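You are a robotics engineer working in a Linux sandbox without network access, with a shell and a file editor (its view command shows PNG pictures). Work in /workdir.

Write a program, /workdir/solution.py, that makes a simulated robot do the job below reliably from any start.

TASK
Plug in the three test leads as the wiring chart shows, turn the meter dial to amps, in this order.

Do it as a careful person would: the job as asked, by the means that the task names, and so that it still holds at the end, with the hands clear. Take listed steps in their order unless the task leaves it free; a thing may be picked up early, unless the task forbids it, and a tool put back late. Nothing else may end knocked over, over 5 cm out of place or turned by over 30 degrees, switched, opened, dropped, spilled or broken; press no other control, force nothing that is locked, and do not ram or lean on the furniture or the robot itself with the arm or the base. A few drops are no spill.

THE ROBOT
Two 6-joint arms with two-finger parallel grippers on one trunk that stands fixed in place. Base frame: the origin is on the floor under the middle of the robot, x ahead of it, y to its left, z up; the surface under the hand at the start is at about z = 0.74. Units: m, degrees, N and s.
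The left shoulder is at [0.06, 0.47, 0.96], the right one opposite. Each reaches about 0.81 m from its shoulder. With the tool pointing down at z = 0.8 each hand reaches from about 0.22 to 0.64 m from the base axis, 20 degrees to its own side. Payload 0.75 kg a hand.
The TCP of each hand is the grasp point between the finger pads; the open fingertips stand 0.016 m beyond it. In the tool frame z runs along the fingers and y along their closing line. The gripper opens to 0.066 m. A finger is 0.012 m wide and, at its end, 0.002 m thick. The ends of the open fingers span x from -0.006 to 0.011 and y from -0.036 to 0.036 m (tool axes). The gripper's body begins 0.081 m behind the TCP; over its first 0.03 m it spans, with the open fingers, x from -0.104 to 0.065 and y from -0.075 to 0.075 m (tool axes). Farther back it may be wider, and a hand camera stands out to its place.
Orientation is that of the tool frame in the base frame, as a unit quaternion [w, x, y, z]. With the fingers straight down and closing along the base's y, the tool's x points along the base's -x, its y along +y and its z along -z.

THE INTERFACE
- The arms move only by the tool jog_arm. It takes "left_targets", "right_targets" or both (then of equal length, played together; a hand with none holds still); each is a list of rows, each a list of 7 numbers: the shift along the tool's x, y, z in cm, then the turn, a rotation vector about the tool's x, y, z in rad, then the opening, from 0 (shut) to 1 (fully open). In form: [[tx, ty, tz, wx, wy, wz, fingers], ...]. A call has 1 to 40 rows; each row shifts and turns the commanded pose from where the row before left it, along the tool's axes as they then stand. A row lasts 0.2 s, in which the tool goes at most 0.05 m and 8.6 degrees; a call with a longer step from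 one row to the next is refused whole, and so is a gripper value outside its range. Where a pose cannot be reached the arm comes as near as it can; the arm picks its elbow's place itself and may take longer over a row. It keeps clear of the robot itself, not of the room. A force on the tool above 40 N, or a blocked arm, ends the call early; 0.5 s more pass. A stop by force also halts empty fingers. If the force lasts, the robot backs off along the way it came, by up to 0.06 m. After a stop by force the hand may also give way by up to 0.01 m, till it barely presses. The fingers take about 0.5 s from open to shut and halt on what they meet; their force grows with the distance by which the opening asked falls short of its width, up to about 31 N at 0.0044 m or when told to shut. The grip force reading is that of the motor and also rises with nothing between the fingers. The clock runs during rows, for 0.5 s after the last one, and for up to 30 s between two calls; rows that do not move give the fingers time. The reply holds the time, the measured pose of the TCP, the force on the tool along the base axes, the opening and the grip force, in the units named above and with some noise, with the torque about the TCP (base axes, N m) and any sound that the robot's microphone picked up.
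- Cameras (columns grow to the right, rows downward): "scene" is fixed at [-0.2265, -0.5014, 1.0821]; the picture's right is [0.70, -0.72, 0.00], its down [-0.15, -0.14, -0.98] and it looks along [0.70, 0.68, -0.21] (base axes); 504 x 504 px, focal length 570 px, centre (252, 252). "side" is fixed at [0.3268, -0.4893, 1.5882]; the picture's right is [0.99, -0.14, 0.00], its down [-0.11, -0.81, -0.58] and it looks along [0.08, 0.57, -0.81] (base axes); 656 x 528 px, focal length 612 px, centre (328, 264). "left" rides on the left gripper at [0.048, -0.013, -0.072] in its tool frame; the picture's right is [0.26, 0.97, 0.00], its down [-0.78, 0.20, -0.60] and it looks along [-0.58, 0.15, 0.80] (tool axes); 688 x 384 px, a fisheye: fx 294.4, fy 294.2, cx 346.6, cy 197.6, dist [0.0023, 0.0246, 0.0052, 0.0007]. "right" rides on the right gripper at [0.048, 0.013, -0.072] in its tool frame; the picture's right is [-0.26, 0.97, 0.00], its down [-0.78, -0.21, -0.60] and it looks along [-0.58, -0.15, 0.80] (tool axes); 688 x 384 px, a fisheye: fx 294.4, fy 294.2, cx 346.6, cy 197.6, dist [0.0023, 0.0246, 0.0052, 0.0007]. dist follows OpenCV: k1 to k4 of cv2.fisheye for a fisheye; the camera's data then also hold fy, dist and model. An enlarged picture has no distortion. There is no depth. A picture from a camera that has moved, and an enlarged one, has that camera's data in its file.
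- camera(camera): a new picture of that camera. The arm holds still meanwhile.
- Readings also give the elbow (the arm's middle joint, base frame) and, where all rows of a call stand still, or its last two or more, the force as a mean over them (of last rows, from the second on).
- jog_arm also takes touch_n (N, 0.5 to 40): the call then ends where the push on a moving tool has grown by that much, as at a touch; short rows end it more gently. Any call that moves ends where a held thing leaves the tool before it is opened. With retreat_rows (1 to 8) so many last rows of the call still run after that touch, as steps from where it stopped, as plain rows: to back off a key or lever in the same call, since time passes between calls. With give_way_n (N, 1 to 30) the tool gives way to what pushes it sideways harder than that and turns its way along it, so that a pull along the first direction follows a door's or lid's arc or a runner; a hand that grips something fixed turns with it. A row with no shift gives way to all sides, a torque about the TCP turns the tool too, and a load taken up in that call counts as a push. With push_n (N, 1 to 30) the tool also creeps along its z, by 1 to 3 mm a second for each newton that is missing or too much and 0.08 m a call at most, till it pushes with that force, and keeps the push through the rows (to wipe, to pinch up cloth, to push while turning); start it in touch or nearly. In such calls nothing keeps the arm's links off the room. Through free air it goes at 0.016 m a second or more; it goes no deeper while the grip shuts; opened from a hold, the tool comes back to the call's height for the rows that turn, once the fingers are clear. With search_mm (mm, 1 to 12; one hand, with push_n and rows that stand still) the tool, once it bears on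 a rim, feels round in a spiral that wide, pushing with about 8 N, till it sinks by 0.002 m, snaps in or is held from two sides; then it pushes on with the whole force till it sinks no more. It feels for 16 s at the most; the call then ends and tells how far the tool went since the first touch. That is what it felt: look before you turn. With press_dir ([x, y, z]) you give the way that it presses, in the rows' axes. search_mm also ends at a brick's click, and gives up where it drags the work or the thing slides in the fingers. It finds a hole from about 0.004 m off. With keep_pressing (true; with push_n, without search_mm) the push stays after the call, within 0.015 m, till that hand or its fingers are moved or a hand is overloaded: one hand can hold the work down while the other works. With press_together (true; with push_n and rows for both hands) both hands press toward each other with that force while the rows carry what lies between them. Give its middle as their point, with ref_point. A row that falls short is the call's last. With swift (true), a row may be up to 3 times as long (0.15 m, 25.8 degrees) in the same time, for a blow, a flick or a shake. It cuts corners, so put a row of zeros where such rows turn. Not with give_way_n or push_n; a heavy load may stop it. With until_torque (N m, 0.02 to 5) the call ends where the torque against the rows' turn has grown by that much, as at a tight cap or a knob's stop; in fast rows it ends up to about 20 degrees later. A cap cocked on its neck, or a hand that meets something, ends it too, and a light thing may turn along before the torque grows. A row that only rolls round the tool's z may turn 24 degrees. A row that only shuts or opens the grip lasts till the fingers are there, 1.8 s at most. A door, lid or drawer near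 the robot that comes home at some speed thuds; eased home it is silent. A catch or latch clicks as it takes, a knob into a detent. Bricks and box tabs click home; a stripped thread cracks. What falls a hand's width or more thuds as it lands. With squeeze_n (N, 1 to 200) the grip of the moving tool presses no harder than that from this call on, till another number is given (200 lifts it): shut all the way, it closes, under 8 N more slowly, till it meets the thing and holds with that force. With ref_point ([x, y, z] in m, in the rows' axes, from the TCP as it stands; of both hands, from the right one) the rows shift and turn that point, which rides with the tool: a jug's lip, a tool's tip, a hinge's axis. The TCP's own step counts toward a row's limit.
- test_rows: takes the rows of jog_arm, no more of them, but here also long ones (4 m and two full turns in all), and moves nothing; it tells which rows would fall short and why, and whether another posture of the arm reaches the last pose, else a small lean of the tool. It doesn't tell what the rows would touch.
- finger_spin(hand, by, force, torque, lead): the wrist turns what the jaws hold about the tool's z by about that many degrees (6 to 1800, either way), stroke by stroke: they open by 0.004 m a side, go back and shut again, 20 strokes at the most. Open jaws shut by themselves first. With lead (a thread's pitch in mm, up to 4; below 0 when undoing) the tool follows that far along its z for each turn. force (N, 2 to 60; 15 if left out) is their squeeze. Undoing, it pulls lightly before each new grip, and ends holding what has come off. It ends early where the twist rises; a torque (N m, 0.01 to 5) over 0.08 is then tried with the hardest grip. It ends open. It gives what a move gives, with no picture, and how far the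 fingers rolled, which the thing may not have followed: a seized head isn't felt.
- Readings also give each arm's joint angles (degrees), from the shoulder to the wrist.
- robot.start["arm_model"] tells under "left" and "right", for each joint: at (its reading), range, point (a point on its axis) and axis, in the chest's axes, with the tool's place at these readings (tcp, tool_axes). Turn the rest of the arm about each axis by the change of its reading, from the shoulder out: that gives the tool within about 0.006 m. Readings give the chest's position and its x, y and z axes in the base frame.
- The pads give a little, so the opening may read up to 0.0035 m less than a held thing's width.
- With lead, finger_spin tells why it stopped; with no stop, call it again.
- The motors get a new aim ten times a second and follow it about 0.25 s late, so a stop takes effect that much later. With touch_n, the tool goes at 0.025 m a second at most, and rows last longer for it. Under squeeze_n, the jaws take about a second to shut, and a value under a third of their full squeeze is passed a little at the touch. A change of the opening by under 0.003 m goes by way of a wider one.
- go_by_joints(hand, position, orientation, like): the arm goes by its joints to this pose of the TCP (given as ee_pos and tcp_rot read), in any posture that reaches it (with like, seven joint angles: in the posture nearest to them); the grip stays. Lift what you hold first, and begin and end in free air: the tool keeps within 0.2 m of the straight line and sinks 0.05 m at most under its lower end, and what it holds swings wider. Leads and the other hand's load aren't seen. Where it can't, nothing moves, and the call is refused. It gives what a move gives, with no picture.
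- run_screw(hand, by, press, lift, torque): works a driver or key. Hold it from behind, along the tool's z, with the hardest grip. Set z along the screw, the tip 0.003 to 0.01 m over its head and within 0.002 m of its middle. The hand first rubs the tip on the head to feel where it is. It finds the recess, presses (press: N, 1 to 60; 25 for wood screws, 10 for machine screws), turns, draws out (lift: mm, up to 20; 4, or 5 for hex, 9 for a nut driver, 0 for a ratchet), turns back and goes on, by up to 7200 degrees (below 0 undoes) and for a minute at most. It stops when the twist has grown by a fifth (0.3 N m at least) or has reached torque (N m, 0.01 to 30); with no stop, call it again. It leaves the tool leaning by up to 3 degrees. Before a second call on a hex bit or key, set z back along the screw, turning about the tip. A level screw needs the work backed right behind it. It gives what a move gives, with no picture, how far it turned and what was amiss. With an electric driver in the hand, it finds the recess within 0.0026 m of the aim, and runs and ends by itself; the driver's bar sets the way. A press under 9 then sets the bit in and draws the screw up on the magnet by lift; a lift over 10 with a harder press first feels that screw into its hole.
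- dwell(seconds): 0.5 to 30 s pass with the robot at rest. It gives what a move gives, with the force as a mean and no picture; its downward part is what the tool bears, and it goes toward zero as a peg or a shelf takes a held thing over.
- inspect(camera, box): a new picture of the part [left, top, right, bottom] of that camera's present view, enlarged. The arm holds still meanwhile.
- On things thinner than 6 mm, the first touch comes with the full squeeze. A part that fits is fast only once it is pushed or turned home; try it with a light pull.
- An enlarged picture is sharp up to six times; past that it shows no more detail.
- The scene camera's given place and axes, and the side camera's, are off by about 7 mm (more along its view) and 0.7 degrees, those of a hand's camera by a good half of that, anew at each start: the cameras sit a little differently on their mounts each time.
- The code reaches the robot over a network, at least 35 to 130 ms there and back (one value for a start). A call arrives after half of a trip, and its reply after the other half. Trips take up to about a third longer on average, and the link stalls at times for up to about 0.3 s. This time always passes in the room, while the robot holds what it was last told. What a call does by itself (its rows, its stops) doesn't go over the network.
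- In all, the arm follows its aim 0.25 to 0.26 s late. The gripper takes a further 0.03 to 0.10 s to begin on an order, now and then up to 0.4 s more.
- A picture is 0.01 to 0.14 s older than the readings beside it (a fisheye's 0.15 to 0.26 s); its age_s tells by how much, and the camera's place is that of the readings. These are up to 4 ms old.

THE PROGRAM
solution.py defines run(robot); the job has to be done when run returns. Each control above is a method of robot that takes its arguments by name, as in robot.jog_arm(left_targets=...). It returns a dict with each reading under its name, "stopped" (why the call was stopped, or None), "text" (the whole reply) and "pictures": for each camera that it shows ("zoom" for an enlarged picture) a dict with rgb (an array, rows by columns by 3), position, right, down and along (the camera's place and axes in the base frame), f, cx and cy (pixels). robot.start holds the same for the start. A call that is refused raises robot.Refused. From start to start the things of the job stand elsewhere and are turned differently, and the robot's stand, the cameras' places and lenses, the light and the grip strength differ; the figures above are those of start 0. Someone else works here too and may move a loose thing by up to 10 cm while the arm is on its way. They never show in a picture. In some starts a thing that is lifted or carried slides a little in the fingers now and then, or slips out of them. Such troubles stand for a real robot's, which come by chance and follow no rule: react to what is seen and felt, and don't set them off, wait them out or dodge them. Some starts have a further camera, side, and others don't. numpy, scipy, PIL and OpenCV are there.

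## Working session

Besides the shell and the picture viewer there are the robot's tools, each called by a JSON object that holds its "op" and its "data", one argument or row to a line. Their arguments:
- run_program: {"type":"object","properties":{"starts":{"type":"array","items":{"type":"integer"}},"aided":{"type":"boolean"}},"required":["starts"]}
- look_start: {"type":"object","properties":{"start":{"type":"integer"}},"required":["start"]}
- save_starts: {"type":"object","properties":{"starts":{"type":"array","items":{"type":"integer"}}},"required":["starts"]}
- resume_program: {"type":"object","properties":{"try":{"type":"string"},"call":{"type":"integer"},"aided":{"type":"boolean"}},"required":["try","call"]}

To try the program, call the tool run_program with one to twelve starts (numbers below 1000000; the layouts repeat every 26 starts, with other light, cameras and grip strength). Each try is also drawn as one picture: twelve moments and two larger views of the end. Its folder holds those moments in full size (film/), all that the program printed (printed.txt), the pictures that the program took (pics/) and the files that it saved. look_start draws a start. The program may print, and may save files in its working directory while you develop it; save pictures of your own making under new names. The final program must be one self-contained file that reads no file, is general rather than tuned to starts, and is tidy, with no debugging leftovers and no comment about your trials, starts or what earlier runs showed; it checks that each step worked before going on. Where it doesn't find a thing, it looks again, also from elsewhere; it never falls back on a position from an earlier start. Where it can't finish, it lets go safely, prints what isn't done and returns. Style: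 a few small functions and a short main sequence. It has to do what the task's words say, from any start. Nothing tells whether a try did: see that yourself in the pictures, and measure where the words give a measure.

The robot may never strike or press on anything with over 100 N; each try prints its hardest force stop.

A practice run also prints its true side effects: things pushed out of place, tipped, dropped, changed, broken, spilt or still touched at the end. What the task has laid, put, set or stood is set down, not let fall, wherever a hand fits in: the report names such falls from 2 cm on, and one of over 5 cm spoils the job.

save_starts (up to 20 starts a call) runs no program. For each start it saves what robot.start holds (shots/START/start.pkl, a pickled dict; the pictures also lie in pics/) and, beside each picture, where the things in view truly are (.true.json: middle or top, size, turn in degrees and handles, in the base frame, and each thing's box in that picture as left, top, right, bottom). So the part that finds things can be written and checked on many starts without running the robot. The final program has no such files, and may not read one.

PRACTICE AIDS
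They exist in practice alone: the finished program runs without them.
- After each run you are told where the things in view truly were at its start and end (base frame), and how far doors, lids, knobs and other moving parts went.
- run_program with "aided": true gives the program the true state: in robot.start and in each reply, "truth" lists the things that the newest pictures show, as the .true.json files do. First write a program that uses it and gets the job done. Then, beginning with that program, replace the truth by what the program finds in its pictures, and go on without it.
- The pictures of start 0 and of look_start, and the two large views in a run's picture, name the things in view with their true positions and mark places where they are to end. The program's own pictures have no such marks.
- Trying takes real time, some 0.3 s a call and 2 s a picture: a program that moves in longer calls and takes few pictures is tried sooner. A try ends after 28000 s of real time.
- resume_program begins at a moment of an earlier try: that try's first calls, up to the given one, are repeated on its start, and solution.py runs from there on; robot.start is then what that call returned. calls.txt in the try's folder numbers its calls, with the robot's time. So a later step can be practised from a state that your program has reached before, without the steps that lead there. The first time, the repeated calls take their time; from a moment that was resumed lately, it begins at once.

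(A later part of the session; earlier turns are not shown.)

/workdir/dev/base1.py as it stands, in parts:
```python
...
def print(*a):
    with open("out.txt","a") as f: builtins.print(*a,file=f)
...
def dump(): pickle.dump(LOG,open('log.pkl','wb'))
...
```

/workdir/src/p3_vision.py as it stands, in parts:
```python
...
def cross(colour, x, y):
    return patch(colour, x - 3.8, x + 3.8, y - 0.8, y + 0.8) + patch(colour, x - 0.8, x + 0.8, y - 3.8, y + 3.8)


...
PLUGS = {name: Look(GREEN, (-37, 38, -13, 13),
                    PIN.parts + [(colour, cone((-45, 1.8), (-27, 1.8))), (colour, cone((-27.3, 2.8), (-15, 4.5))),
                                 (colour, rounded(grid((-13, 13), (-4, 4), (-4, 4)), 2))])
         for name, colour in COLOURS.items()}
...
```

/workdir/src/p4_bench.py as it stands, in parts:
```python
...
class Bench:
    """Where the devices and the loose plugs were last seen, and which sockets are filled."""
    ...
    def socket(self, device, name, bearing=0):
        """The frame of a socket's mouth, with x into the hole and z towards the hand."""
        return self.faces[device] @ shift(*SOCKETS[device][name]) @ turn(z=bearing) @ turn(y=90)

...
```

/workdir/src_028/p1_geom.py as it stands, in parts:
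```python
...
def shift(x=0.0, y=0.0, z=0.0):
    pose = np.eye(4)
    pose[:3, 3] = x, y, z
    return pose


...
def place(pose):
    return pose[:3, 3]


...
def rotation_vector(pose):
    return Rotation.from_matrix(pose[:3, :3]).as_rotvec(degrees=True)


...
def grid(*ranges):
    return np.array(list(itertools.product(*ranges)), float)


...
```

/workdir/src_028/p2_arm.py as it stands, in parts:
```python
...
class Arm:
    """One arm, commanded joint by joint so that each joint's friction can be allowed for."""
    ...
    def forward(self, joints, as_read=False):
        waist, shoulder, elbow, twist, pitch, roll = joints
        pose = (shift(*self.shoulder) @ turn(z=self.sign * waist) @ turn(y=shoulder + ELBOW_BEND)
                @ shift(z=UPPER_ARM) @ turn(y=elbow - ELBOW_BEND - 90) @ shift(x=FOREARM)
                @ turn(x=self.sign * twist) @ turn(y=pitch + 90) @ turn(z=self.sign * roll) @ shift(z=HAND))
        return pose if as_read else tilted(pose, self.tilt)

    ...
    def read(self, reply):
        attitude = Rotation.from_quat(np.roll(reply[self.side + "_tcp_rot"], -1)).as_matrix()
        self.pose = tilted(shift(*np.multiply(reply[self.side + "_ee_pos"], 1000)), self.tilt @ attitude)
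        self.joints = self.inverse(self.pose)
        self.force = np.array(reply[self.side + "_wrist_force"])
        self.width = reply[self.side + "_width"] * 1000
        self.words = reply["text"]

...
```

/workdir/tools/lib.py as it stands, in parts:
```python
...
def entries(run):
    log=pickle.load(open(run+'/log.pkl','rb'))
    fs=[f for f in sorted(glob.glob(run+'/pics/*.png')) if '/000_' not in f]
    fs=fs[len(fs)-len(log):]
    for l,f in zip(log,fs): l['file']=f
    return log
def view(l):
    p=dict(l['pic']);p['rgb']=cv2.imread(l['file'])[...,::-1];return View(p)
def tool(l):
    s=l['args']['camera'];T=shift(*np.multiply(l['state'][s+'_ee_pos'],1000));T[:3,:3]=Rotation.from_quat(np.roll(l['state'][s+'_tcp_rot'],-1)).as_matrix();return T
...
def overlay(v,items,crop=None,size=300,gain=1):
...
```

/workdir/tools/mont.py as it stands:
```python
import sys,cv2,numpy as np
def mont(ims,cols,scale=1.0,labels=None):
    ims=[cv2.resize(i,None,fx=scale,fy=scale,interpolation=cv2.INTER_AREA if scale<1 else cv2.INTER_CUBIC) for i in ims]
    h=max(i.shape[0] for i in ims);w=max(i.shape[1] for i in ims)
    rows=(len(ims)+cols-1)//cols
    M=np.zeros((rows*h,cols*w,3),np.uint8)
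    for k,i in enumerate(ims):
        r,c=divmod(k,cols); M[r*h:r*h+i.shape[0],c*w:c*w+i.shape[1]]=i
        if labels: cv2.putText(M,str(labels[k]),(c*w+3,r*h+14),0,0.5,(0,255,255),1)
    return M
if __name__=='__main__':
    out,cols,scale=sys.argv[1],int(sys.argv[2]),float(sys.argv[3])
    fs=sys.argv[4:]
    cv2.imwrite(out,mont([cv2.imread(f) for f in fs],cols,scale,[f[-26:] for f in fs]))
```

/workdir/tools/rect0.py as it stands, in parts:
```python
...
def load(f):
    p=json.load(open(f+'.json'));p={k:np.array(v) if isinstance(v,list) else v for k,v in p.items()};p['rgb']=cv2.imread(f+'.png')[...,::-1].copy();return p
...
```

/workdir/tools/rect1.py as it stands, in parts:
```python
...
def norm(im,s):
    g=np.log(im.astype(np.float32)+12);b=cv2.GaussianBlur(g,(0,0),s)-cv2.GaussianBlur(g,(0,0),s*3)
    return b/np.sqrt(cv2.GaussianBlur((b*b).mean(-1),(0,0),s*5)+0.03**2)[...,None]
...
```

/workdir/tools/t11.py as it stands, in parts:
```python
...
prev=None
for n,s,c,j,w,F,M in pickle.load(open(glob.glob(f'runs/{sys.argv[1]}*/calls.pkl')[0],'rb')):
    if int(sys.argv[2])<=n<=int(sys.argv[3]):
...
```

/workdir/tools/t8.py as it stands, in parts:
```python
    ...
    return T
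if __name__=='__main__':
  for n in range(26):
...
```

```bash
cd /workdir && cat > tools/first.sh <<'E'
# first landing of each insertion
for d in /workdir/runs/$1*; do echo "== $d"; grep -v "^   " $d/out.txt | awk '/^at plug/{a=$0} /^in hand/&&!on{h=$0} /^INSERT/{on=1;b=a"\n"h"\n"$0;next} on{b=b"\n"$0} /^touch/&&on{print b;on=0} /snap/{on=0}' | cut -c1-110; done
E
sh tools/first.sh 030_start0; sh tools/first.sh 030_start5 | head -70
```

```text
== /workdir/runs/030_start0
at plug [-3.6  0.1 -4.3] strain [-1.4  1.8 -3.1]
in hand 0.24 [-5.5  1.  -0. ] [-0.  0.  0.] tip 0.26 [ 0.2 -1.1 -0. ]
INSERT ('jig', '-') left bearing [  7. -90.]
in hand 0.17 [ 4.5 -1.2  0. ] [-0. -0.  0.] tip 0.34 [-3.5 -1.9 -0. ]
socket 0.83 moved [-0.4 -0.2 -6.1] tilt [-3.2 -0.   0. ]
socket 0.81 moved [ 0.4 -0.1  0.6] tilt [-3.   0.3  0. ]
  step [-4.2 -0.3  2.2] [ 0 -1  0] s [-3  0 -2] F [ 3  5 -7]
  step [-4.1  1.  -1.5] [0 0 0] s [ 2 -1  2] F [ 3  2 -4]
  step [-0.8 -0.5  0.1] [ 0 -1  0] s [1 0 1] F [ 5  5 -6]
  step [-1.3  0.3 -1.5] [0 0 0] s [ 4 -1  3] F [ 7  3 -8]
  push 3 [-1.2  1.  -3.4] [0 0 0] s [ 6 -2  5] F [ 6  3 -3]
  push 5 [-1.2  1.  -3.8] [0 0 0] s [10 -2  7] F [ 6  2 -1]
  push 7 [-1.1  1.  -3.8] [0 0 0] s [13 -3  9] F [7 0 1]
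  push 9 [-1.   0.9 -3.9] [0 0 0] s [17 -4 11] F [11  3 -3]
socket 0.77 moved [-0.1 -0.1  0.5] tilt [-3.   0.3  0. ]
touch [-1.4  1.7 -4.7] [ 0.   1.2 -7.5]
at plug [-2.3 -2.8 -6.6] strain [ 0.   2.3 -2.5]
in hand 0.28 [-2.3  1.2 -0. ] [-0.  -0.  -0.1] tip 0.27 [ 0.2 -1.6 -0. ]
INSERT ('jig', '-') left bearing [ 10. -90.]
in hand 0.14 [ 6.8  1.2 -0. ] [0. 0. 0.] tip 0.17 [-1.5  3.3  0. ]
socket 0.83 moved [-0.2 -3.5 -0.2] tilt [-3.1  0.1  0. ]
socket 0.82 moved [ 0.5 -0.6  1.1] tilt [-3.1  0.1 -0. ]
  step [-2.9 -1.1  1.4] [ 0 -1  0] s [-3  1 -1] F [  4   6 -10]
  step [-2.8 -0.  -2.2] [0 0 0] s [0 1 1] F [ 5  3 -8]
  step [-2.  -0.2 -1.6] [ 0 -1  0] s [1 1 3] F [ 5  2 -4]
  step [-1.9 -0.3 -1.5] [ 0 -1  0] s [4 2 4] F [ 6  1 -2]
  push 3 [-2.2  0.5 -3.6] [0 0 0] s [ 7 -2  5] F [ 6 -1  1]
  push 5 [-1.9 -0.1 -3.5] [0 0 0] s [10 -3  7] F [8 0 0]
  push 7 [-2.  -0.1 -3.3] [0 0 0] s [14 -4  8] F [11  2 -2]
  push 9 [-1.9  0.  -3.4] [0 0 0] s [17 -4 10] F [12 -1  1]
socket 0.8 moved [-0.2  0.1  0. ] tilt [-3.   0.2  0. ]
touch [-1.8  0.1 -3.6] [ 0.  -0.5 -6.9]
at plug [-1.6 -1.9 -4.5] strain [-2.4  2.3 -6.4]
in hand 0.34 [-0.5  0.4 -0. ] [ 0. -0. -0.] tip 0.28 [ 0.5 -1.1 -0. ]
INSERT ('jig', '-') left bearing [ 12. -90.]
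in hand 0.2 [-0.6 -0.6 -0. ] [0. 0. 0.] tip 0.33 [-0.1 -2.4 -0. ]
socket 0.83 moved [-0.7  0.8 -6.4] tilt [-3.   0.1  0. ]
socket 0.82 moved [ 1.2 -1.   1. ] tilt [-3.1  0.1  0. ]
  step [-6.8  0.3 -0.2] [ 0 -1  0] s [1 0 0] F [ 3  3 -6]
  step [-3.7 -0.5 -0.1] [ 0 -1  0] s [-1  0  0] F [ 4  4 -6]
  step [-0.6 -1.5  1.1] [ 0 -1  0] s [-1  2 -1] F [  4   5 -10]
  step [-0.6  0.6 -1.5] [ 1  0 -1] s [2 1 1] F [  7   5 -10]
  step [-0.1  0.6 -1.8] [ 0 -1  1] s [4 0 2] F [ 7  4 -6]
  push 3 [-0.7  0.8 -2.7] [-1  0  1] s [ 8 -2  4] F [10  3 -6]
  push 5 [-0.6  1.4 -3.9] [-1  0  1] s [11 -4  6] F [8 0 1]
  push 7 [-0.6  1.3 -4. ] [-1  0  1] s [15 -4  8] F [10 -1  1]
  push 9 [-0.6  0.9 -3.8] [-1  0  1] s [19 -5 10] F [13  4 -2]
socket 0.78 moved [-0.4  0.7  0. ] tilt [-2.9  0.3  0. ]
touch [-0.2  0.6 -4.2] [-0.   0.5 -4.5]
at plug [ 2.6 -1.3 -4.8] strain [-1.4  1.1 -3.3]
in hand 0.57 [ 0.3 -0.1 -0. ] [0.  0.  0.2] tip 0.33 [-3.7 -1.   0. ]
INSERT ('jig', '+') left bearing [  9. -90.]
in hand 0.23 [ 4.1  0.7 -0. ] [0. 0. 0.] tip 0.27 [ 2.2  3.3 -0. ]
socket 0.69 moved [ 1.   0.1 -0.7] tilt [-3.4 -0.2  0. ]
socket 0.64 moved [ 0.6 -0.5  1.3] tilt [-3.2  0.   0. ]
  step [-6.2  0.6 -1.9] [0 0 0] s [ 2 -1  2] F [ 3  3 -4]
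  step [-4.2  0.9  0.1] [ 0 -1  0] s [ 3 -1  2] F [ 5  6 -6]
  step [-4.   0.9 -0.3] [-1 -1  1] s [ 2 -1  0] F [ 7  2 -6]
  step [-4.1  1.2 -0.1] [ 0 -1  0] s [ 5 -2  0] F [ 8  5 -7]
  step [-3.9  1.3 -0.3] [ 0 -1  0] s [ 7 -3  1] F [ 10   6 -10]
  push 3 [-4.2  1.9 -3.3] [-1  0  1] s [ 8 -1  4] F [ 7 -1  2]
  push 5 [-4.2  1.9 -3.6] [-1  0  1] s [11 -2  6] F [ 8 -1  1]
  push 7 [-4.2  2.  -3.7] [-1  0  1] s [15 -3  8] F [11 -2  3]
  push 9 [-4.2  2.  -3.7] [-1  0  1] s [19 -4  9] F [13 -2  2]
socket 0.62 moved [-0.5 -0.  -0.7] tilt [-2.9  0.2  0. ]
touch [-3.8  2.2 -3.3] [ -0.    0.9 -10.3]
at plug [ 0.4 -0.3 -3.2] strain [-1.9 -2.7 -4.4]
in hand 0.43 [-1.  -0.2  0. ] [ 0.  -0.   0.2] tip 0.35 [-0.3  1.2 -0. ]
INSERT ('meter', 'COM') right bearing [ 10. -90.]
in hand 0.25 [ 0.2 -1.4 -0. ] [-0. -0.  0.] tip 0.16 [-0.2 -2.9 -0. ]
socket 0.69 moved [-1.9 -3.4  6.3] tilt [-1.   0.4  0. ]
socket 0.67 moved [0.2 0.3 0.3] tilt [-0.5 -0.1 -0. ]
  step [-1.9  1.3  1.5] [ 0 -1  0] s [-4 -1 -2] F [ 4 -7 -3]
  step [-0.3  1.4  0.1] [ 0 -1  0] s [-3 -3 -2] F [  6 -15  -7]
  step [ 0.1 -0.1 -0.2] [ 0 -1 -1] s [-1 -3 -1] F [  9 -20 -10]
  step [ 0.3 -0.1 -0.1] [ 0 -1  0] s [ 1 -3 -1] F [  9 -14  -9]
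  step [ 0.3 -0.7 -0.8] [ 0 -1  0] s [ 4 -2 -1] F [ 12 -19 -12]
  push 3 [ 0.2 -0.7 -0.6] [ 0 -1 -1] s [5 1 1] F [ 9 -8 -5]
  push 5 [ 0.3 -0.8 -0.6] [ 1 -1 -1] s [8 2 2] F [ 12 -12  -6]
  push 7 [ 0.4 -0.9 -0.7] [ 0  0 -1] s [12  4  3] F [12 -4 -4]
  push 9 [ 0.7 -0.9 -0.7] [0 0 0] s [15  5  3] F [ 16 -14  -6]
socket 0.6 moved [ 0.1 -0.1  0.1] tilt [-0.2  0.6  0. ]
touch [ 0.7 -0.9 -0.1] [ 0.  -1.2  1.9]
== /workdir/runs/030_start5
at plug [-0.5  0.3 -4.9] strain [-1.8  2.4 -3.3]
in hand 0.41 [-1.2 -0.4 -0. ] [0. 0. 0.] tip 0.26 [ 0.1 -0.1  0. ]
INSERT ('supply', '-') left bearing [ -6. 120.]
in hand 0.37 [-0.2  0.4 -0. ] [0. 0. 0.] tip 0.36 [-0.1 -0.1 -0. ]
socket 0.6 moved [-4.3  5.8  6.7] tilt [-0.7  1.2  0. ]
socket 0.55 moved [ 0.3 -0.4 -0.3] tilt [-0.6  1.1  0. ]
  step [-4.9  1.   0. ] [0 1 1] s [ 1 -1  0] F [12  3 -4]
  step [-2.6 -0.3  0.8] [1 0 0] s [ 0  0 -1] F [11  2 -4]
  step [-0.4 -0.4 -0.1] [0 0 0] s [ 1  1 -1] F [15  3 -4]
  push 3 [-0.1 -0.7 -0.3] [ 0  0 -1] s [ 2 -1  2] F [14  3 -6]
  push 5 [-0.1 -0.6 -0.2] [0 0 0] s [ 3 -1  4] F [18  1 -5]
  push 7 [ 0.1 -1.1 -0.2] [ 0  0 -1] s [ 5 -1  6] F [19  2 -6]
  push 9 [ 0.3 -1.2 -0.1] [ 0  0 -1] s [ 6 -1  8] F [23  2 -6]
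socket 0.5 moved [ 0.  -0.3  0.2] tilt [-0.4  1.1  0. ]
touch [ 1.1 -1.4  0.3] [ 0.  -1.1  3.6]
at plug [ 1.3 -0.8 -6.6] strain [-1.2 -0.6 -4.8]
in hand 0.33 [ 1.8 -1.8 -0. ] [-0.   0.  -0.1] tip 0.51 [-0.9 -0.1 -0. ]
INSERT ('jig', '-') right bearing [ 11. -80.]
in hand 0.18 [1.  1.7 0. ] [ 0. -0.  0.] tip 0.28 [-1.6  1.9  0. ]
socket 0.76 moved [ -0.8 -27.8   5.7] tilt [1.8 0.4 0. ]
socket 0.71 moved [ 0.8  2.9 -0.9] tilt [ 1.7  0.9 -0. ]
  step [-7.8 -2.  -0.9] [0 0 0] s [2 2 1] F [ 5 -2 -5]
  step [-2.7  0.4  1.1] [ 0 -1  0] s [0 2 0] F [ 5 -5 -8]
  step [-2.8 -0.1 -0.3] [ 0 -1  0] s [2 2 0] F [  7  -6 -10]
  step [-2.6 -0.4 -1.1] [0 0 0] s [5 2 1] F [ 7 -6 -9]
  push 3 [-2.4 -0.7 -1.4] [0 0 0] s [7 1 2] F [ 7 -4 -7]
  push 5 [-2.1 -0.8 -2.3] [0 0 0] s [12  3  5] F [ 8 -3 -4]
  push 7 [-2.1 -0.7 -2.3] [0 0 0] s [17  3  7] F [ 9 -3 -4]
  push 9 [-1.8 -0.9 -3.1] [0 1 0] s [21  4  9] F [11 -1 -1]
socket 0.67 moved [ 0.4 -0.1  0.6] tilt [ 1.7  0.8 -0. ]
touch [-2.5 -1.2 -4.2] [  0.   -0.4 -12.1]
at plug [-1.1  1.6 -6.7] strain [-0.  -0.4 -3.8]
in hand 0.34 [-0.5 -1.2 -0. ] [-0.  0.  0.] tip 0.57 [-0.1  0.2 -0. ]
INSERT ('jig', '-') right bearing [ 10. -80.]
in hand 0.22 [ 3.6 -0.  -0. ] [-0. -0. -0.] tip 0.34 [-1.7 -3.1 -0. ]
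socket 0.84 moved [-2.4 -8.9  3.6] tilt [1.5 1.  0. ]
socket 0.82 moved [0.7 0.8 1. ] tilt [ 1.4  1.4 -0. ]
  step [-6.4 -1.3 -0.6] [ 0 -1  0] s [1 1 1] F [ 4 -6 -9]
  step [-4.2 -0.5  0.4] [ 0 -1  0] s [2 2 0] F [  4  -6 -10]
  step [-2.7 -0.1  0.1] [ 0 -1  0] s [1 0 0] F [  6  -9 -14]
  step [-3.3 -0.1 -0.5] [-1 -1  0] s [4 0 0] F [  7  -9 -15]
  push 3 [-3.1  1.  -3.2] [0 0 0] s [ 7 -1  5] F [7 3 2]
  push 5 [-2.8  0.8 -3.1] [0 0 0] s [12  0  7] F [8 2 3]
  push 7 [-2.8  0.8 -3.2] [0 0 0] s [17  1  9] F [10 -1 -2]
  push 9 [-2.6  0.8 -3.2] [0 0 0] s [22  2 10] F [11  4  5]
socket 0.79 moved [0.1 0.1 0.4] tilt [ 1.5  1.3 -0. ]
touch [-3.   0.7 -3.7] [-0.   1.3 -8.8]
at plug [ 0.8 -0.3 -1.3] strain [-2.2 -1.1 -2.2]
in hand 0.45 [3.2 0.8 0. ] [ 0.  -0.   0.1] tip 0.4 [ 1.2  0.4 -0. ]
INSERT ('meter', 'COM') right bearing [  14. -100.]
in hand 0.2 [-1.3 -0.4 -0. ] [-0. -0.  0.] tip 0.28 [-0.   2.2  0. ]
socket 0.71 moved [ -2.9 -16.1   2. ] tilt [0.9 0.1 0. ]
socket 0.72 moved [1.3 3.4 1.1] tilt [0.9 0.1 0. ]
  step [-4.4 -3.3  0.3] [ 0 -1  0] s [0 3 0] F [ 5 -5 -4]
  step [-1.6  0.3 -0. ] [ 0 -2  1] s [0 0 0] F [ 3 -5 -5]
  step [0.6 1.1 0.4] [ 1 -2  0] s [ 0 -1  0] F [ 5 -7 -5]
  step [ 1.8 -0.1 -0.2] [ 0 -2  0] s [ 1 -1  0] F [ 7 -6 -6]
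  step [ 2.1 -0.7 -1. ] [ 0 -2  0] s [ 3 -1  1] F [ 9 -8 -8]
  push 3 [ 1.9 -2.7 -3.1] [0 0 0] s [6 0 5] F [ 9 -2  0]
  push 5 [ 2.  -2.8 -3.2] [ 0  0 -1] s [8 1 6] F [10 -2 -1]
  push 7 [ 2.  -2.7 -3.2] [ 0  0 -1] s [11  2  7] F [10 -2  2]
  push 9 [ 2.  -2.7 -3.2] [ 0  0 -1] s [14  3  8] F [12 -1  3]
socket 0.69 moved [ 0.  -0.1 -0.1] tilt [1.  0.1 0. ]
touch [ 1.9 -2.7 -3.1] [ 0.  -3.4  2.3]
```

```bash
cd /workdir && cat > tools/held.py <<'E'
# collects in-hand pictures with the plug's true pose in the tool (from the seated state)
from lib import *
def cases(pat):
    out=[]
    for run in sorted(sum([glob.glob('runs/'+p+'*') for p in pat],[])):
        try: E=entries(run)
        except Exception: continue
        held=[]; pre=None
        for l in E:
            w=l['state'][l['args']['camera']+'_width']*1000
            if 'plug' in l and w>15: held=[]; pre=l
            if 'plug' in l and w<14: held.append(l)
            if 'done' in l and held:
                b=Bench(); b.faces[l['socket'][0]]=l['face']; mouth=inv(l['tool'])@b.socket(*l['socket'])
                est=inv(held[0]['tool'])@held[0]['plug']
                x=mouth[:3,0]; y=est[:3,1]-x*(x@est[:3,1]); y/=norm(y); T=np.eye(4); T[:3,:3]=np.c_[x,y,np.cross(x,y)]; T[:3,3]=place(mouth)-15*x
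                out.append(dict(run=run,pre=pre,held=held,est=est,true=T if l['done'] else None,end=l))
    return out
if __name__=='__main__':
    C=cases(sys.argv[1:]); ims=[]
    for c in C[:18]:
        l=c['held'][0]; v=view(l); v.pose=l['pose']
        im=overlay(v,[(PLUGS['red']._replace(parts=[],window=(-20,40,-13,13)),l['plug'])],1.25,300,1.5)
        cv2.putText(im,c['run'][5:]+' %d'%l['n'],(5,15),0,.45,(0,255,255)); ims.append(im[:,40:260])
    cv2.imwrite('v/o.png',np.vstack([np.hstack(ims[i:i+6]) for i in range(0,18,6)]))
E
python3 tools/held.py 030_start0 030_start5 030_start1
```

```text
(no output)
```

View /workdir/v/o.png

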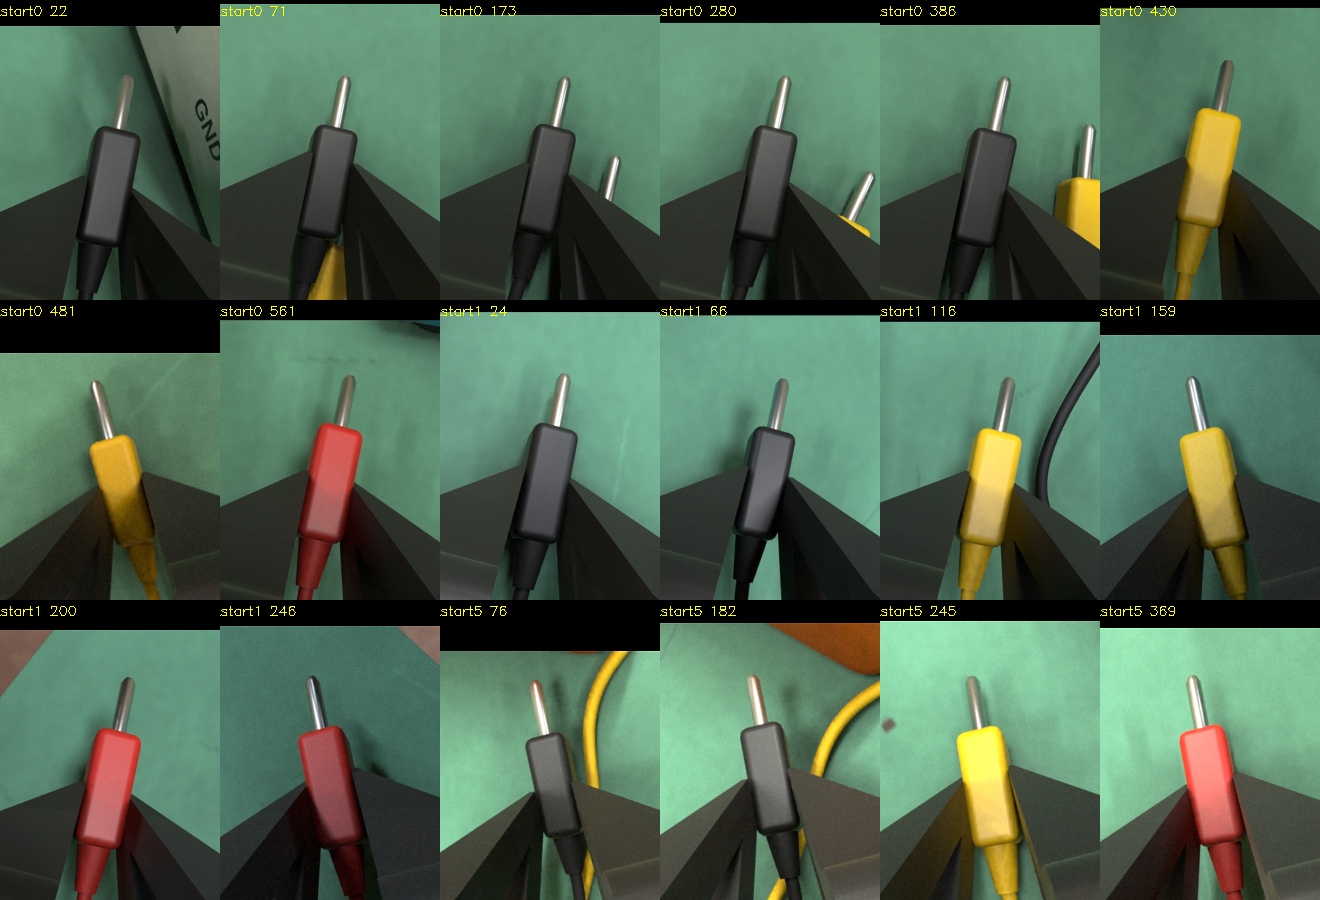

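```bash
cd /workdir && grep -l "search_mm\|push_n" src/x*.py src_028/* runs/*/calls.txt 2>/dev/null | head; cat > tools/steps.py <<'E'
from lib import *
import re
np.set_printoptions(precision=2)
rows=[]
for run in sorted(glob.glob('runs/030*')+glob.glob('runs/028*')):
    C={c[0]:c for c in pickle.load(open(run+'/calls.pkl','rb'))}; ns=sorted(C); n=0; ins=False
    for line in open(run+'/out.txt'):
        m=re.match(r'   #(\d+) [lr]',line)
        if m: n=int(m[1])
        if line.startswith('INSERT'): ins=True
        if line.startswith(('PICK','SHIFT','TROUBLE')): ins=False
        if line.startswith('  step'):
            p=np.array(line.split('[')[1].split(']')[0].split(),float)
            if p[0]<(-1.5 if ins else -6):
                a,b=C[ns[ns.index(n)-1]],C[n]; rows.append((ins,a[2]-a[3],b[2]-b[3],b[2]-a[2],b[3]-a[3],a[4],b[4],p,b[3],run,n))
print(len(rows))
import matplotlib; matplotlib.use('agg'); import matplotlib.pyplot as P
f,ax=P.subplots(2,6,figsize=(16,7))
for j in range(6):
    for same,col in((1,'b'),(0,'r')):
        R=[r for r in rows if (r[5][j]==r[6][j])==same]
        ax[0,j].plot([r[3][j] for r in R],[r[4][j] for r in R],col+'.',ms=3)
        ax[1,j].plot([r[1][j]+r[3][j] for r in R],[r[2][j] for r in R],col+'.',ms=3)
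    ax[0,j].grid();ax[1,j].grid();ax[0,j].set_title('j%d dcmd vs dq'%j);ax[1,j].set_title('lag0+dcmd vs lag1')
P.tight_layout();P.savefig('v/o.png',dpi=85)
pickle.dump(rows,open('dev/steps.pkl','wb'))
E
python3 tools/steps.py
```

```text
216Traceback (most recent call last):
  File "/workdir/tools/steps.py", line 17, in <module>
    import matplotlib; matplotlib.use('agg'); import matplotlib.pyplot as P
    ^^^^^^^^^^^^^^^^^
ModuleNotFoundError: No module named 'matplotlib'
```

View /workdir/v/o.png

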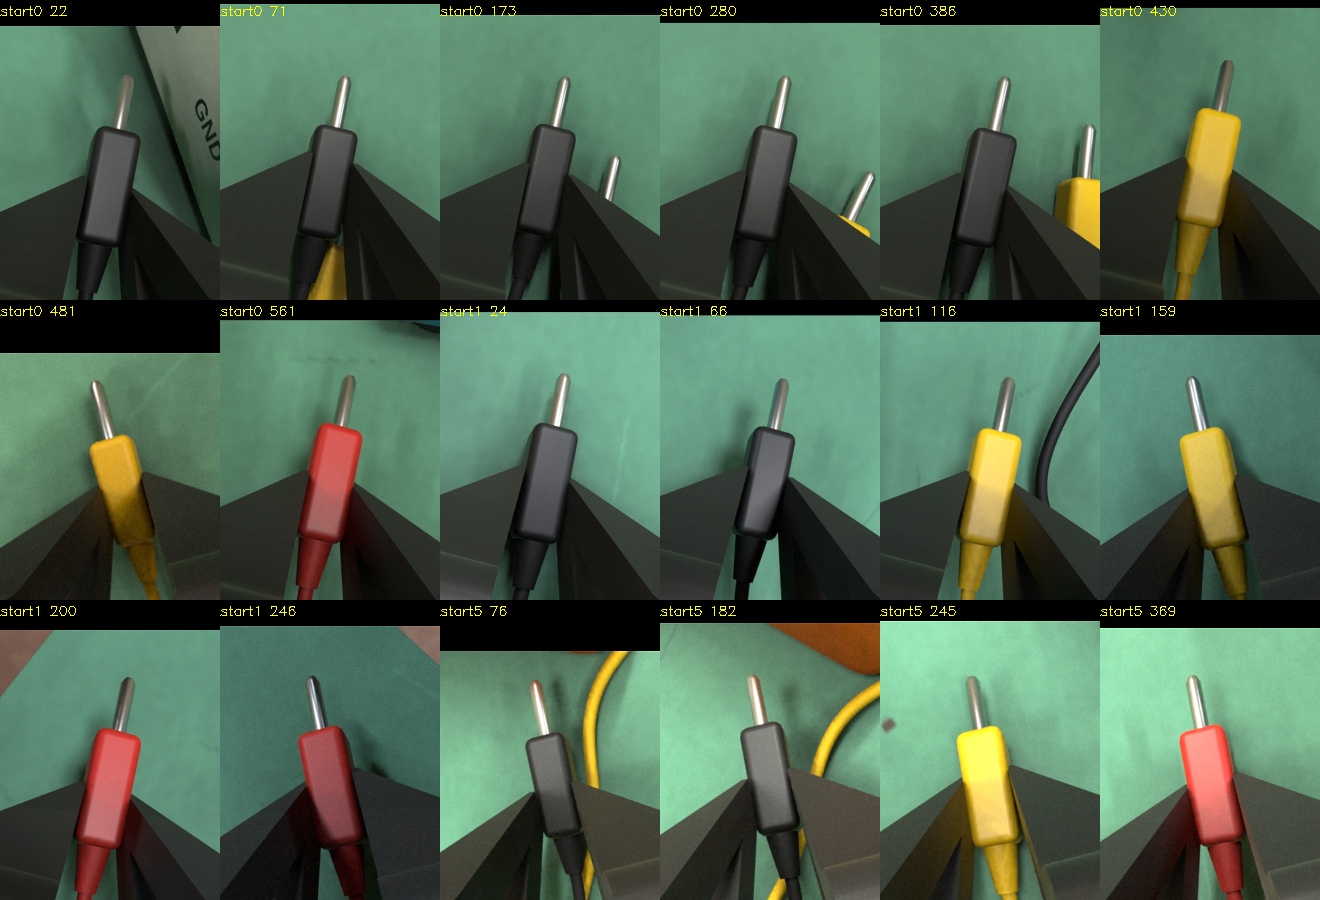

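```bash
cd /workdir && cat >> tools/lib.py <<'E'
def scatter(pts,xr,yr,title,step=0.5,size=260):
    im=np.full((size,size,3),255,np.uint8); f=lambda x,y:(int((x-xr[0])/(xr[1]-xr[0])*size),int(size-(y-yr[0])/(yr[1]-yr[0])*size))
    for g in np.arange(-40,41)*step:
        c=(0,0,0) if g==0 else (215,215,215); cv2.line(im,f(g,yr[0]),f(g,yr[1]),c); cv2.line(im,f(xr[0],g),f(xr[1],g),c)
    for x,y,c in pts: cv2.circle(im,f(x,y),1,c,-1)
    cv2.putText(im,title,(3,12),0,.4,(0,0,0)); cv2.rectangle(im,(0,0),(size-1,size-1),(0,128,0)); return im
E
cat > tools/steps2.py <<'E'
from lib import *
rows=pickle.load(open('dev/steps.pkl','rb')); col=lambda r,j:(255,0,0) if r[5][j]==r[6][j] else (0,0,255)
A=[scatter([(r[3][j],r[4][j],col(r,j)) for r in rows],(-1.5,1.5),(-1.5,1.5),'j%d dcmd/dq'%j,size=220) for j in range(6)]
B=[scatter([(r[1][j]+r[3][j],r[2][j],col(r,j)) for r in rows],(-2,2),(-1.2,1.2),'j%d lag0+dcmd/lag1'%j,size=220) for j in range(6)]
cv2.imwrite('v/o.png',np.vstack([np.hstack(A),np.hstack(B)]))
np.set_printoptions(precision=2)
for r in rows:
    if r[9].endswith('030_start0') and r[0]: print(r[10],r[7],'lag0',r[1],'dc',r[3],'lag1',r[2])
E
python3 tools/steps2.py
```

```text
Traceback (most recent call last):
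  File "/workdir/tools/steps2.py", line 2, in <module>
    rows=pickle.load(open('dev/steps.pkl','rb')); col=lambda r,j:(255,0,0) if r[5][j]==r[6][j] else (0,0,255)
                     ~~~~^^^^^^^^^^^^^^^^^^^^^^
FileNotFoundError: [Errno 2] No such file or directory: 'dev/steps.pkl'
```

View /workdir/v/o.png

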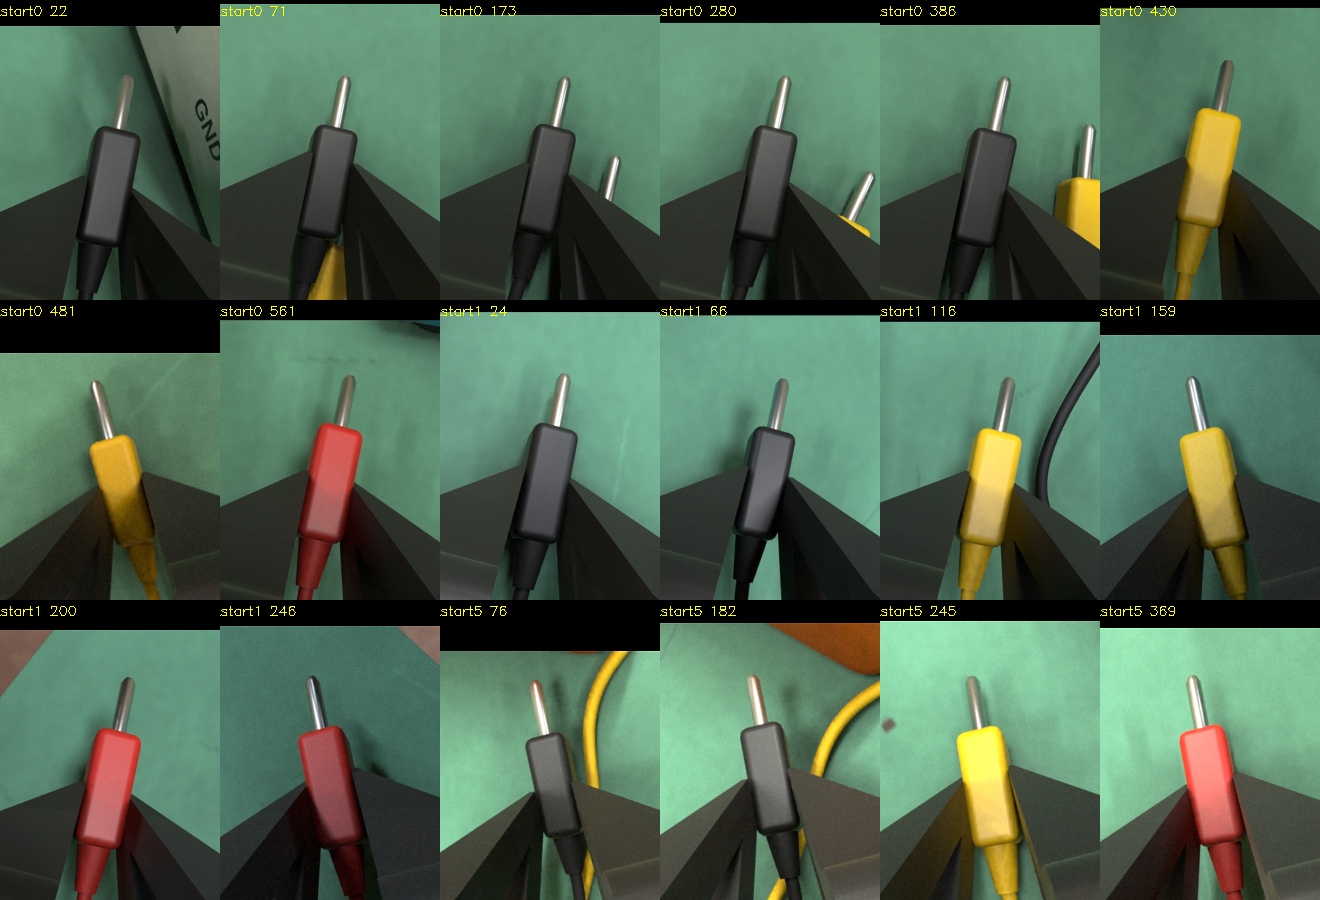

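```bash
cd /workdir && python3 - <<'E'
s=open('tools/steps.py').read()
open('tools/steps.py','w').write(s[:s.index('import matplotlib')]+"pickle.dump(rows,open('dev/steps.pkl','wb'))\n")
E
python3 tools/steps.py && python3 tools/steps2.py
```

```text
216
30 [-6.3 -0.8 -0.7] lag0 [-0.16  0.82 -0.34 -0.08  0.45  0.07] dc [-0.27  0.   -0.32  0.   -0.04 -0.21] lag1 [-0.33  0.74 -0.43 -0.05  0.39 -0.39]
31 [-3.7  1.   0.1] lag0 [-0.33  0.74 -0.43 -0.05  0.39 -0.39] dc [-0.36  0.   -0.36  0.   -0.31 -0.63] lag1 [-0.47  0.68 -0.34 -0.81 -0.01 -0.01]
79 [-4.2 -0.3  2.2] lag0 [-0.13  0.93 -0.52 -0.24  0.06  0.  ] dc [-0.01  0.12  0.    3.4   0.   -3.07] lag1 [-0.16  0.79 -0.46  0.3   0.05 -0.48]
80 [-4.1  1.  -1.5] lag0 [-0.16  0.79 -0.46  0.3   0.05 -0.48] dc [ 0.    0.56  0.   -5.19  0.    5.01] lag1 [-0.14  0.9  -0.4  -1.13  0.15  0.86]
181 [-2.9 -1.1  1.4] lag0 [ 0.03 -0.14 -0.69 -1.61  0.59  1.39] dc [ 0.    0.15  0.    2.6  -0.04 -2.43] lag1 [-0.06 -0.39 -0.66 -0.41  0.22  0.08]
182 [-2.8 -0.  -2.2] lag0 [-0.06 -0.39 -0.66 -0.41  0.22  0.08] dc [ 0.    0.46  0.   -3.97 -0.26  3.77] lag1 [-0.01 -0.33 -0.58 -1.09  0.1   0.91]
183 [-2.  -0.2 -1.6] lag0 [-0.01 -0.33 -0.58 -1.09  0.1   0.91] dc [ 0.    0.06  0.    3.28 -0.19 -2.85] lag1 [ 0.02 -0.34 -0.28  0.42 -0.03  0.05]
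184 [-1.9 -0.3 -1.5] lag0 [ 0.02 -0.34 -0.28  0.42 -0.03  0.05] dc [ 0.    0.14  0.    0.89 -0.14 -0.33] lag1 [ 0.07 -0.16 -0.27  0.95 -0.09 -0.17]
288 [-6.8  0.3 -0.2] lag0 [-0.15 -0.33 -0.66 -0.83  0.1   0.88] dc [-0.04  0.16  0.    2.07  0.   -1.33] lag1 [-0.15 -0.28 -0.56  0.03  0.05  0.12]
289 [-3.7 -0.5 -0.1] lag0 [-0.15 -0.28 -0.56  0.03  0.05  0.12] dc [ 0.    0.31 -0.11  0.    0.   -0.43] lag1 [-0.15 -0.36 -0.65  0.67 -0.05 -0.84]
394 [-5.5 -0.1  0.2] lag0 [-0.11 -0.58 -0.39 -0.53  0.1   0.3 ] dc [ 0.    0.04  0.    3.29 -0.05 -3.17] lag1 [-0.06 -0.58 -0.31  0.33  0.22 -0.33]
395 [-2.4 -0.9  2. ] lag0 [-0.06 -0.58 -0.31  0.33  0.22 -0.33] dc [ 0.    0.37 -0.21  0.   -0.    0.  ] lag1 [-0.11 -0.43 -0.48 -0.7   0.06  0.6 ]
438 [-6.2  0.6 -1.9] lag0 [-0.15 -0.58 -0.41 -1.03 -0.41  0.82] dc [ 0.    0.12  0.    1.98 -0.05 -2.2 ] lag1 [-0.16 -0.56 -0.34  0.97 -0.36 -1.22]
439 [-4.2  0.9  0.1] lag0 [-0.16 -0.56 -0.34  0.97 -0.36 -1.22] dc [-0.03  0.09  0.    1.17  0.   -0.86] lag1 [-0.16 -0.52 -0.16  0.22 -0.25 -0.01]
440 [-4.   0.9 -0.3] lag0 [-0.16 -0.52 -0.16  0.22 -0.25 -0.01] dc [-0.09  0.27 -0.07  0.    0.    1.91] lag1 [-0.12 -0.24 -0.18 -0.1  -0.18  0.52]
441 [-4.1  1.2 -0.1] lag0 [-0.12 -0.24 -0.18 -0.1  -0.18  0.52] dc [-0.02  0.28 -0.08  0.    0.   -2.58] lag1 [-0.16  0.07 -0.3  -0.09  0.03 -0.42]
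442 [-3.9  1.3 -0.3] lag0 [-0.16  0.07 -0.3  -0.09  0.03 -0.42] dc [-0.1   0.25 -0.02  0.    0.    1.81] lag1 [-0.23  0.29 -0.31 -0.03  0.06  0.47]
489 [-1.9  1.3  1.5] lag0 [-0.32  0.57  0.02 -0.73 -0.31  0.59] dc [-0.05  0.07 -0.02  1.97  0.   -1.98] lag1 [-0.33  0.32  0.14 -0.35 -0.22  0.1 ]
569 [-4.6 -0.2 -0.8] lag0 [-0.13 -0.36 -0.49 -0.21 -0.24  0.05] dc [-0.29  0.   -0.31  0.   -0.06 -0.48] lag1 [-0.21 -0.39 -0.55 -0.41 -0.23  0.15]
```

View /workdir/v/o.png

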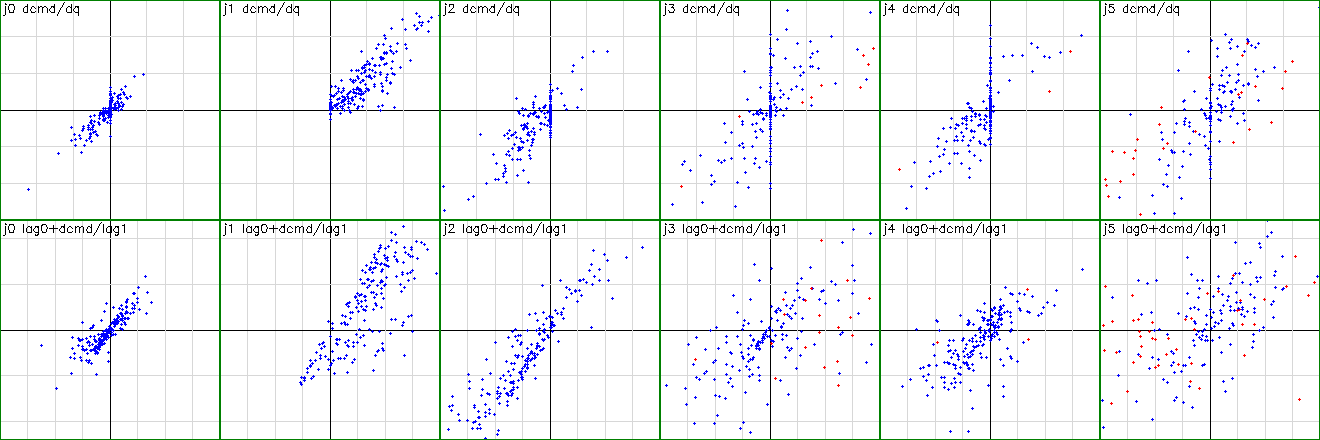

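```bash
cd /workdir && grep "#\(7[5-9]\|8[0-2]\|17[7-9]\|18[0-3]\) [lr]" runs/030_start0/out.txt | cut -c1-130; python3 - <<'E'
import pickle,numpy as np
np.set_printoptions(precision=2,suppress=True,linewidth=200)
C=pickle.load(open('/workdir/runs/030_start0/calls.pkl','rb'))
for c in C:
    if 139<=c[0]<=150 or 76<=c[0]<=82: print(c[0],c[2]-c[3],c[4])
E
```

```text
   #76 l7 t=126.8 rt=177 p=[531.7 119.9 820.2] q=[ 45  39  94 -82  25 101] F=[-8.7  8.   4.3] w=10.9
   #77 l1 t=127.7 rt=179 p=[532.9 118.8 819. ] q=[ 45  40  94 -84  25 103] F=[-5.7  3.5  3.6] w=10.9
   #79 l1 t=128.8 rt=182 p=[530.2 120.4 813.8] q=[ 45  40  94 -82  25 100] F=[-6.1  6.3  3.3] w=10.9
   #80 l1 t=129.6 rt=184 p=[532.7 118.6 813.5] q=[ 45  40  94 -86  24 104] F=[-3.9  2.9  2.8] w=10.9
   #81 l1 t=130.4 rt=185 p=[531.9 120.1 810.3] q=[ 45  40  93 -83  25 102] F=[-4.5  6.4  5.2] w=10.9
   #82 l1 t=131.2 rt=186 p=[533.  119.3 810.7] q=[ 45  41  93 -85  25 104] F=[-6.8  4.3  6.5] w=10.9
   #178 l6 t=257.4 rt=390 p=[531.5 118.4 822.6] q=[ 45  39  94 -82  25 101] F=[-8.7  9.   5. ] w=10.6
   #179 l1 t=258.2 rt=392 p=[532.6 119.3 820.3] q=[ 45  39  94 -84  25 102] F=[-8.1  6.4  4.4] w=10.6
   #181 l1 t=259.2 rt=395 p=[530.7 121.  815.1] q=[ 45  40  94 -82  25 101] F=[-8.7  8.3  4.5] w=10.6
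   #182 l1 t=260.0 rt=396 p=[533.2 119.4 814.9] q=[ 45  40  93 -85  25 104] F=[-7.   4.6  4.7] w=10.6
   #183 l1 t=260.7 rt=398 p=[533.  119.4 814.1] q=[ 45  40  93 -83  25 102] F=[-3.2  2.9  5.3] w=10.6
76 [-0.17  0.78 -0.5  -1.12 -0.09  0.88] [-1.  1. -1. -1. -1.  1.]
77 [-0.13  0.93 -0.52 -0.24  0.06  0.  ] [-1.  1. -1. -1. -1.  1.]
79 [-0.16  0.79 -0.46  0.3   0.05 -0.48] [-1.  1. -1.  1. -1. -1.]
80 [-0.14  0.9  -0.4  -1.13  0.15  0.86] [-1.  1. -1. -1. -1.  1.]
81 [-0.13  0.8  -0.3   0.69  0.05 -0.59] [-1.  1. -1.  1. -1. -1.]
82 [-0.1   1.02 -0.32 -0.79  0.03  0.47] [-1.  1. -1. -1. -1.  1.]
139 [-0.07 -1.55  0.07  0.25  0.08 -0.49] [ 0. -1.  0.  1.  0. -1.]
140 [-0.03 -0.33 -0.14  0.05  0.05 -0.54] [0. 0. 0. 0. 0. 0.]
141 [ 0.19 -1.51  0.33 -0.06  0.19 -0.22] [ 1. -1.  1.  1.  1. -1.]
143 [-0.16 -0.16 -0.84  1.01 -0.1  -1.21] [-1.  1. -1.  1. -1. -1.]
144 [-0.07  0.12 -0.9   0.15 -0.27 -0.12] [-1.  1. -1.  1. -1. -1.]
145 [ 0.29 -0.05 -0.53 -0.55  0.07  0.54] [-1.  1. -1.  1. -1. -1.]
146 [ 0.31 -0.19 -0.33  0.29  0.15 -0.24] [-1.  1. -1.  1.  1. -1.]
147 [-0.01  0.01 -0.55  0.08 -0.14 -0.24] [-1.  1. -1.  1.  1. -1.]
148 [-0.02 -0.8  -0.29 -0.21  0.17  0.05] [0. 0. 0. 0. 0. 0.]
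149 [-0.01 -0.83 -0.2   0.18  0.05 -0.16] [0. 0. 0. 0. 0. 0.]
150 [-0.02 -2.75 -0.9  -0.32  0.1   0.38] [-1. -1. -1. -1.  1.  1.]
```

```bash
cd /workdir && cat > tools/noise.py <<'E'
from lib import *
np.set_printoptions(precision=3)
class R: start=pickle.load(open('shots/0/start.pkl','rb'))
A={s:Arm(R,s) for s in('left','right')}
for run in sorted(glob.glob('runs/030*'))[:3]:
  for s in A:
    D=[];M=[];M2=[]
    for l in pickle.load(open(run+'/log.pkl','rb')):
        if l['args']['camera']!=s: continue
        q=np.delete(l['state'][s+'_joint angles'],2); T=tool(l); F=A[s].forward(q)
        p=l['pic']; C=shift(*np.multiply(p['position'],1000)); C[:3,:3]=np.transpose([p[a] for a in('right','down','along')])
        D.append(np.r_[place(F)-place(T),rotation_vector(inv(T)@F)]); M.append(inv(T)@C); M2.append(inv(F)@C)
    sd=lambda M:np.std([np.r_[place(m),rotation_vector(inv(M[0])@m)] for m in M],0)
    print(run,s,'mean',np.mean(D,0),'sd',np.std(D,0),'\n   cam vs pose',sd(M),'cam vs joints',sd(M2))
L=pickle.load(open(run+'/log.pkl','rb'))
for l in L[2:9]: print(l['state']['right_ee_pos'],l['state']['right_tcp_rot'],l['state']['right_joint angles'])
print(L[3]['pic'])
E
python3 tools/noise.py
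```

```text
runs/030_start0 left mean [-0.002  0.062 -0.134 -0.008  0.049  0.043] sd [0.253 0.249 0.312 0.06  0.051 0.06 ] 
   cam vs pose [0.327 0.242 0.224 0.066 0.065 0.056] cam vs joints [0.461 0.294 0.261 0.062 0.06  0.066]
runs/030_start0 right mean [-0.113 -0.005  0.007 -0.     0.052 -0.049] sd [0.215 0.216 0.328 0.044 0.048 0.052] 
   cam vs pose [0.368 0.221 0.344 0.051 0.06  0.037] cam vs joints [0.428 0.248 0.42  0.039 0.038 0.04 ]
runs/030_start1 left mean [-0.031  0.054 -0.036  0.01   0.057  0.053] sd [0.25  0.26  0.302 0.069 0.063 0.062] 
   cam vs pose [0.309 0.264 0.243 0.08  0.102 0.095] cam vs joints [0.389 0.313 0.342 0.084 0.086 0.096]
runs/030_start1 right mean [-0.053 -0.069 -0.051 -0.014  0.041 -0.01 ] sd [0.219 0.29  0.244 0.043 0.057 0.059] 
   cam vs pose [0.268 0.395 0.336 0.058 0.075 0.089] cam vs joints [0.37  0.436 0.472 0.072 0.052 0.097]
runs/030_start2 left mean [-0.046 -0.058 -0.061 -0.012  0.036  0.042] sd [0.279 0.268 0.275 0.054 0.068 0.055] 
   cam vs pose [0.234 0.267 0.241 0.075 0.039 0.052] cam vs joints [0.315 0.329 0.263 0.062 0.04  0.059]
runs/030_start2 right mean [-0.086 -0.032 -0.112  0.002  0.046 -0.052] sd [0.253 0.211 0.297 0.058 0.064 0.057] 
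   cam vs pose [0.26  0.373 0.327 0.053 0.072 0.06 ] cam vs joints [0.315 0.346 0.371 0.046 0.052 0.06 ]
[0.2576, -0.4018, 1.0512] [0.005, -0.003, 1.0, 0.008] [18.4, -29.1, 0.0, 119.2, 0.7, 89.1, 18.0]
[0.2574, -0.4018, 1.0512] [0.006, -0.003, 1.0, 0.009] [18.4, -29.2, 0.0, 119.2, 0.7, 89.1, 18.0]
[0.2574, -0.4018, 1.0512] [0.006, -0.003, 1.0, 0.009] [18.4, -29.2, 0.0, 119.2, 0.7, 89.1, 18.0]
[0.2572, -0.4023, 1.051] [0.006, -0.003, 1.0, 0.009] [18.3, -29.3, 0.0, 119.3, 0.7, 89.0, 18.0]
[0.2571, -0.4023, 1.051] [0.007, -0.003, 1.0, 0.009] [18.3, -29.3, 0.0, 119.3, 0.7, 89.0, 18.0]
[0.2571, -0.4024, 1.0511] [0.007, -0.002, 1.0, 0.009] [18.3, -29.4, 0.0, 119.3, 0.7, 89.0, 18.0]
[0.2571, -0.4024, 1.0511] [0.007, -0.002, 1.0, 0.009] [18.3, -29.4, 0.0, 119.3, 0.7, 89.0, 18.0]
{'position': array([0.298, 0.16 , 0.938]), 'right': array([0.844, 0.509, 0.166]), 'down': array([ 0.521, -0.853, -0.035]), 'along': array([ 0.123,  0.116, -0.986]), 'f': 665.2, 'cx': 345.8, 'cy': 396.2, 'age_s': 0.225, 'rgb': None}
```

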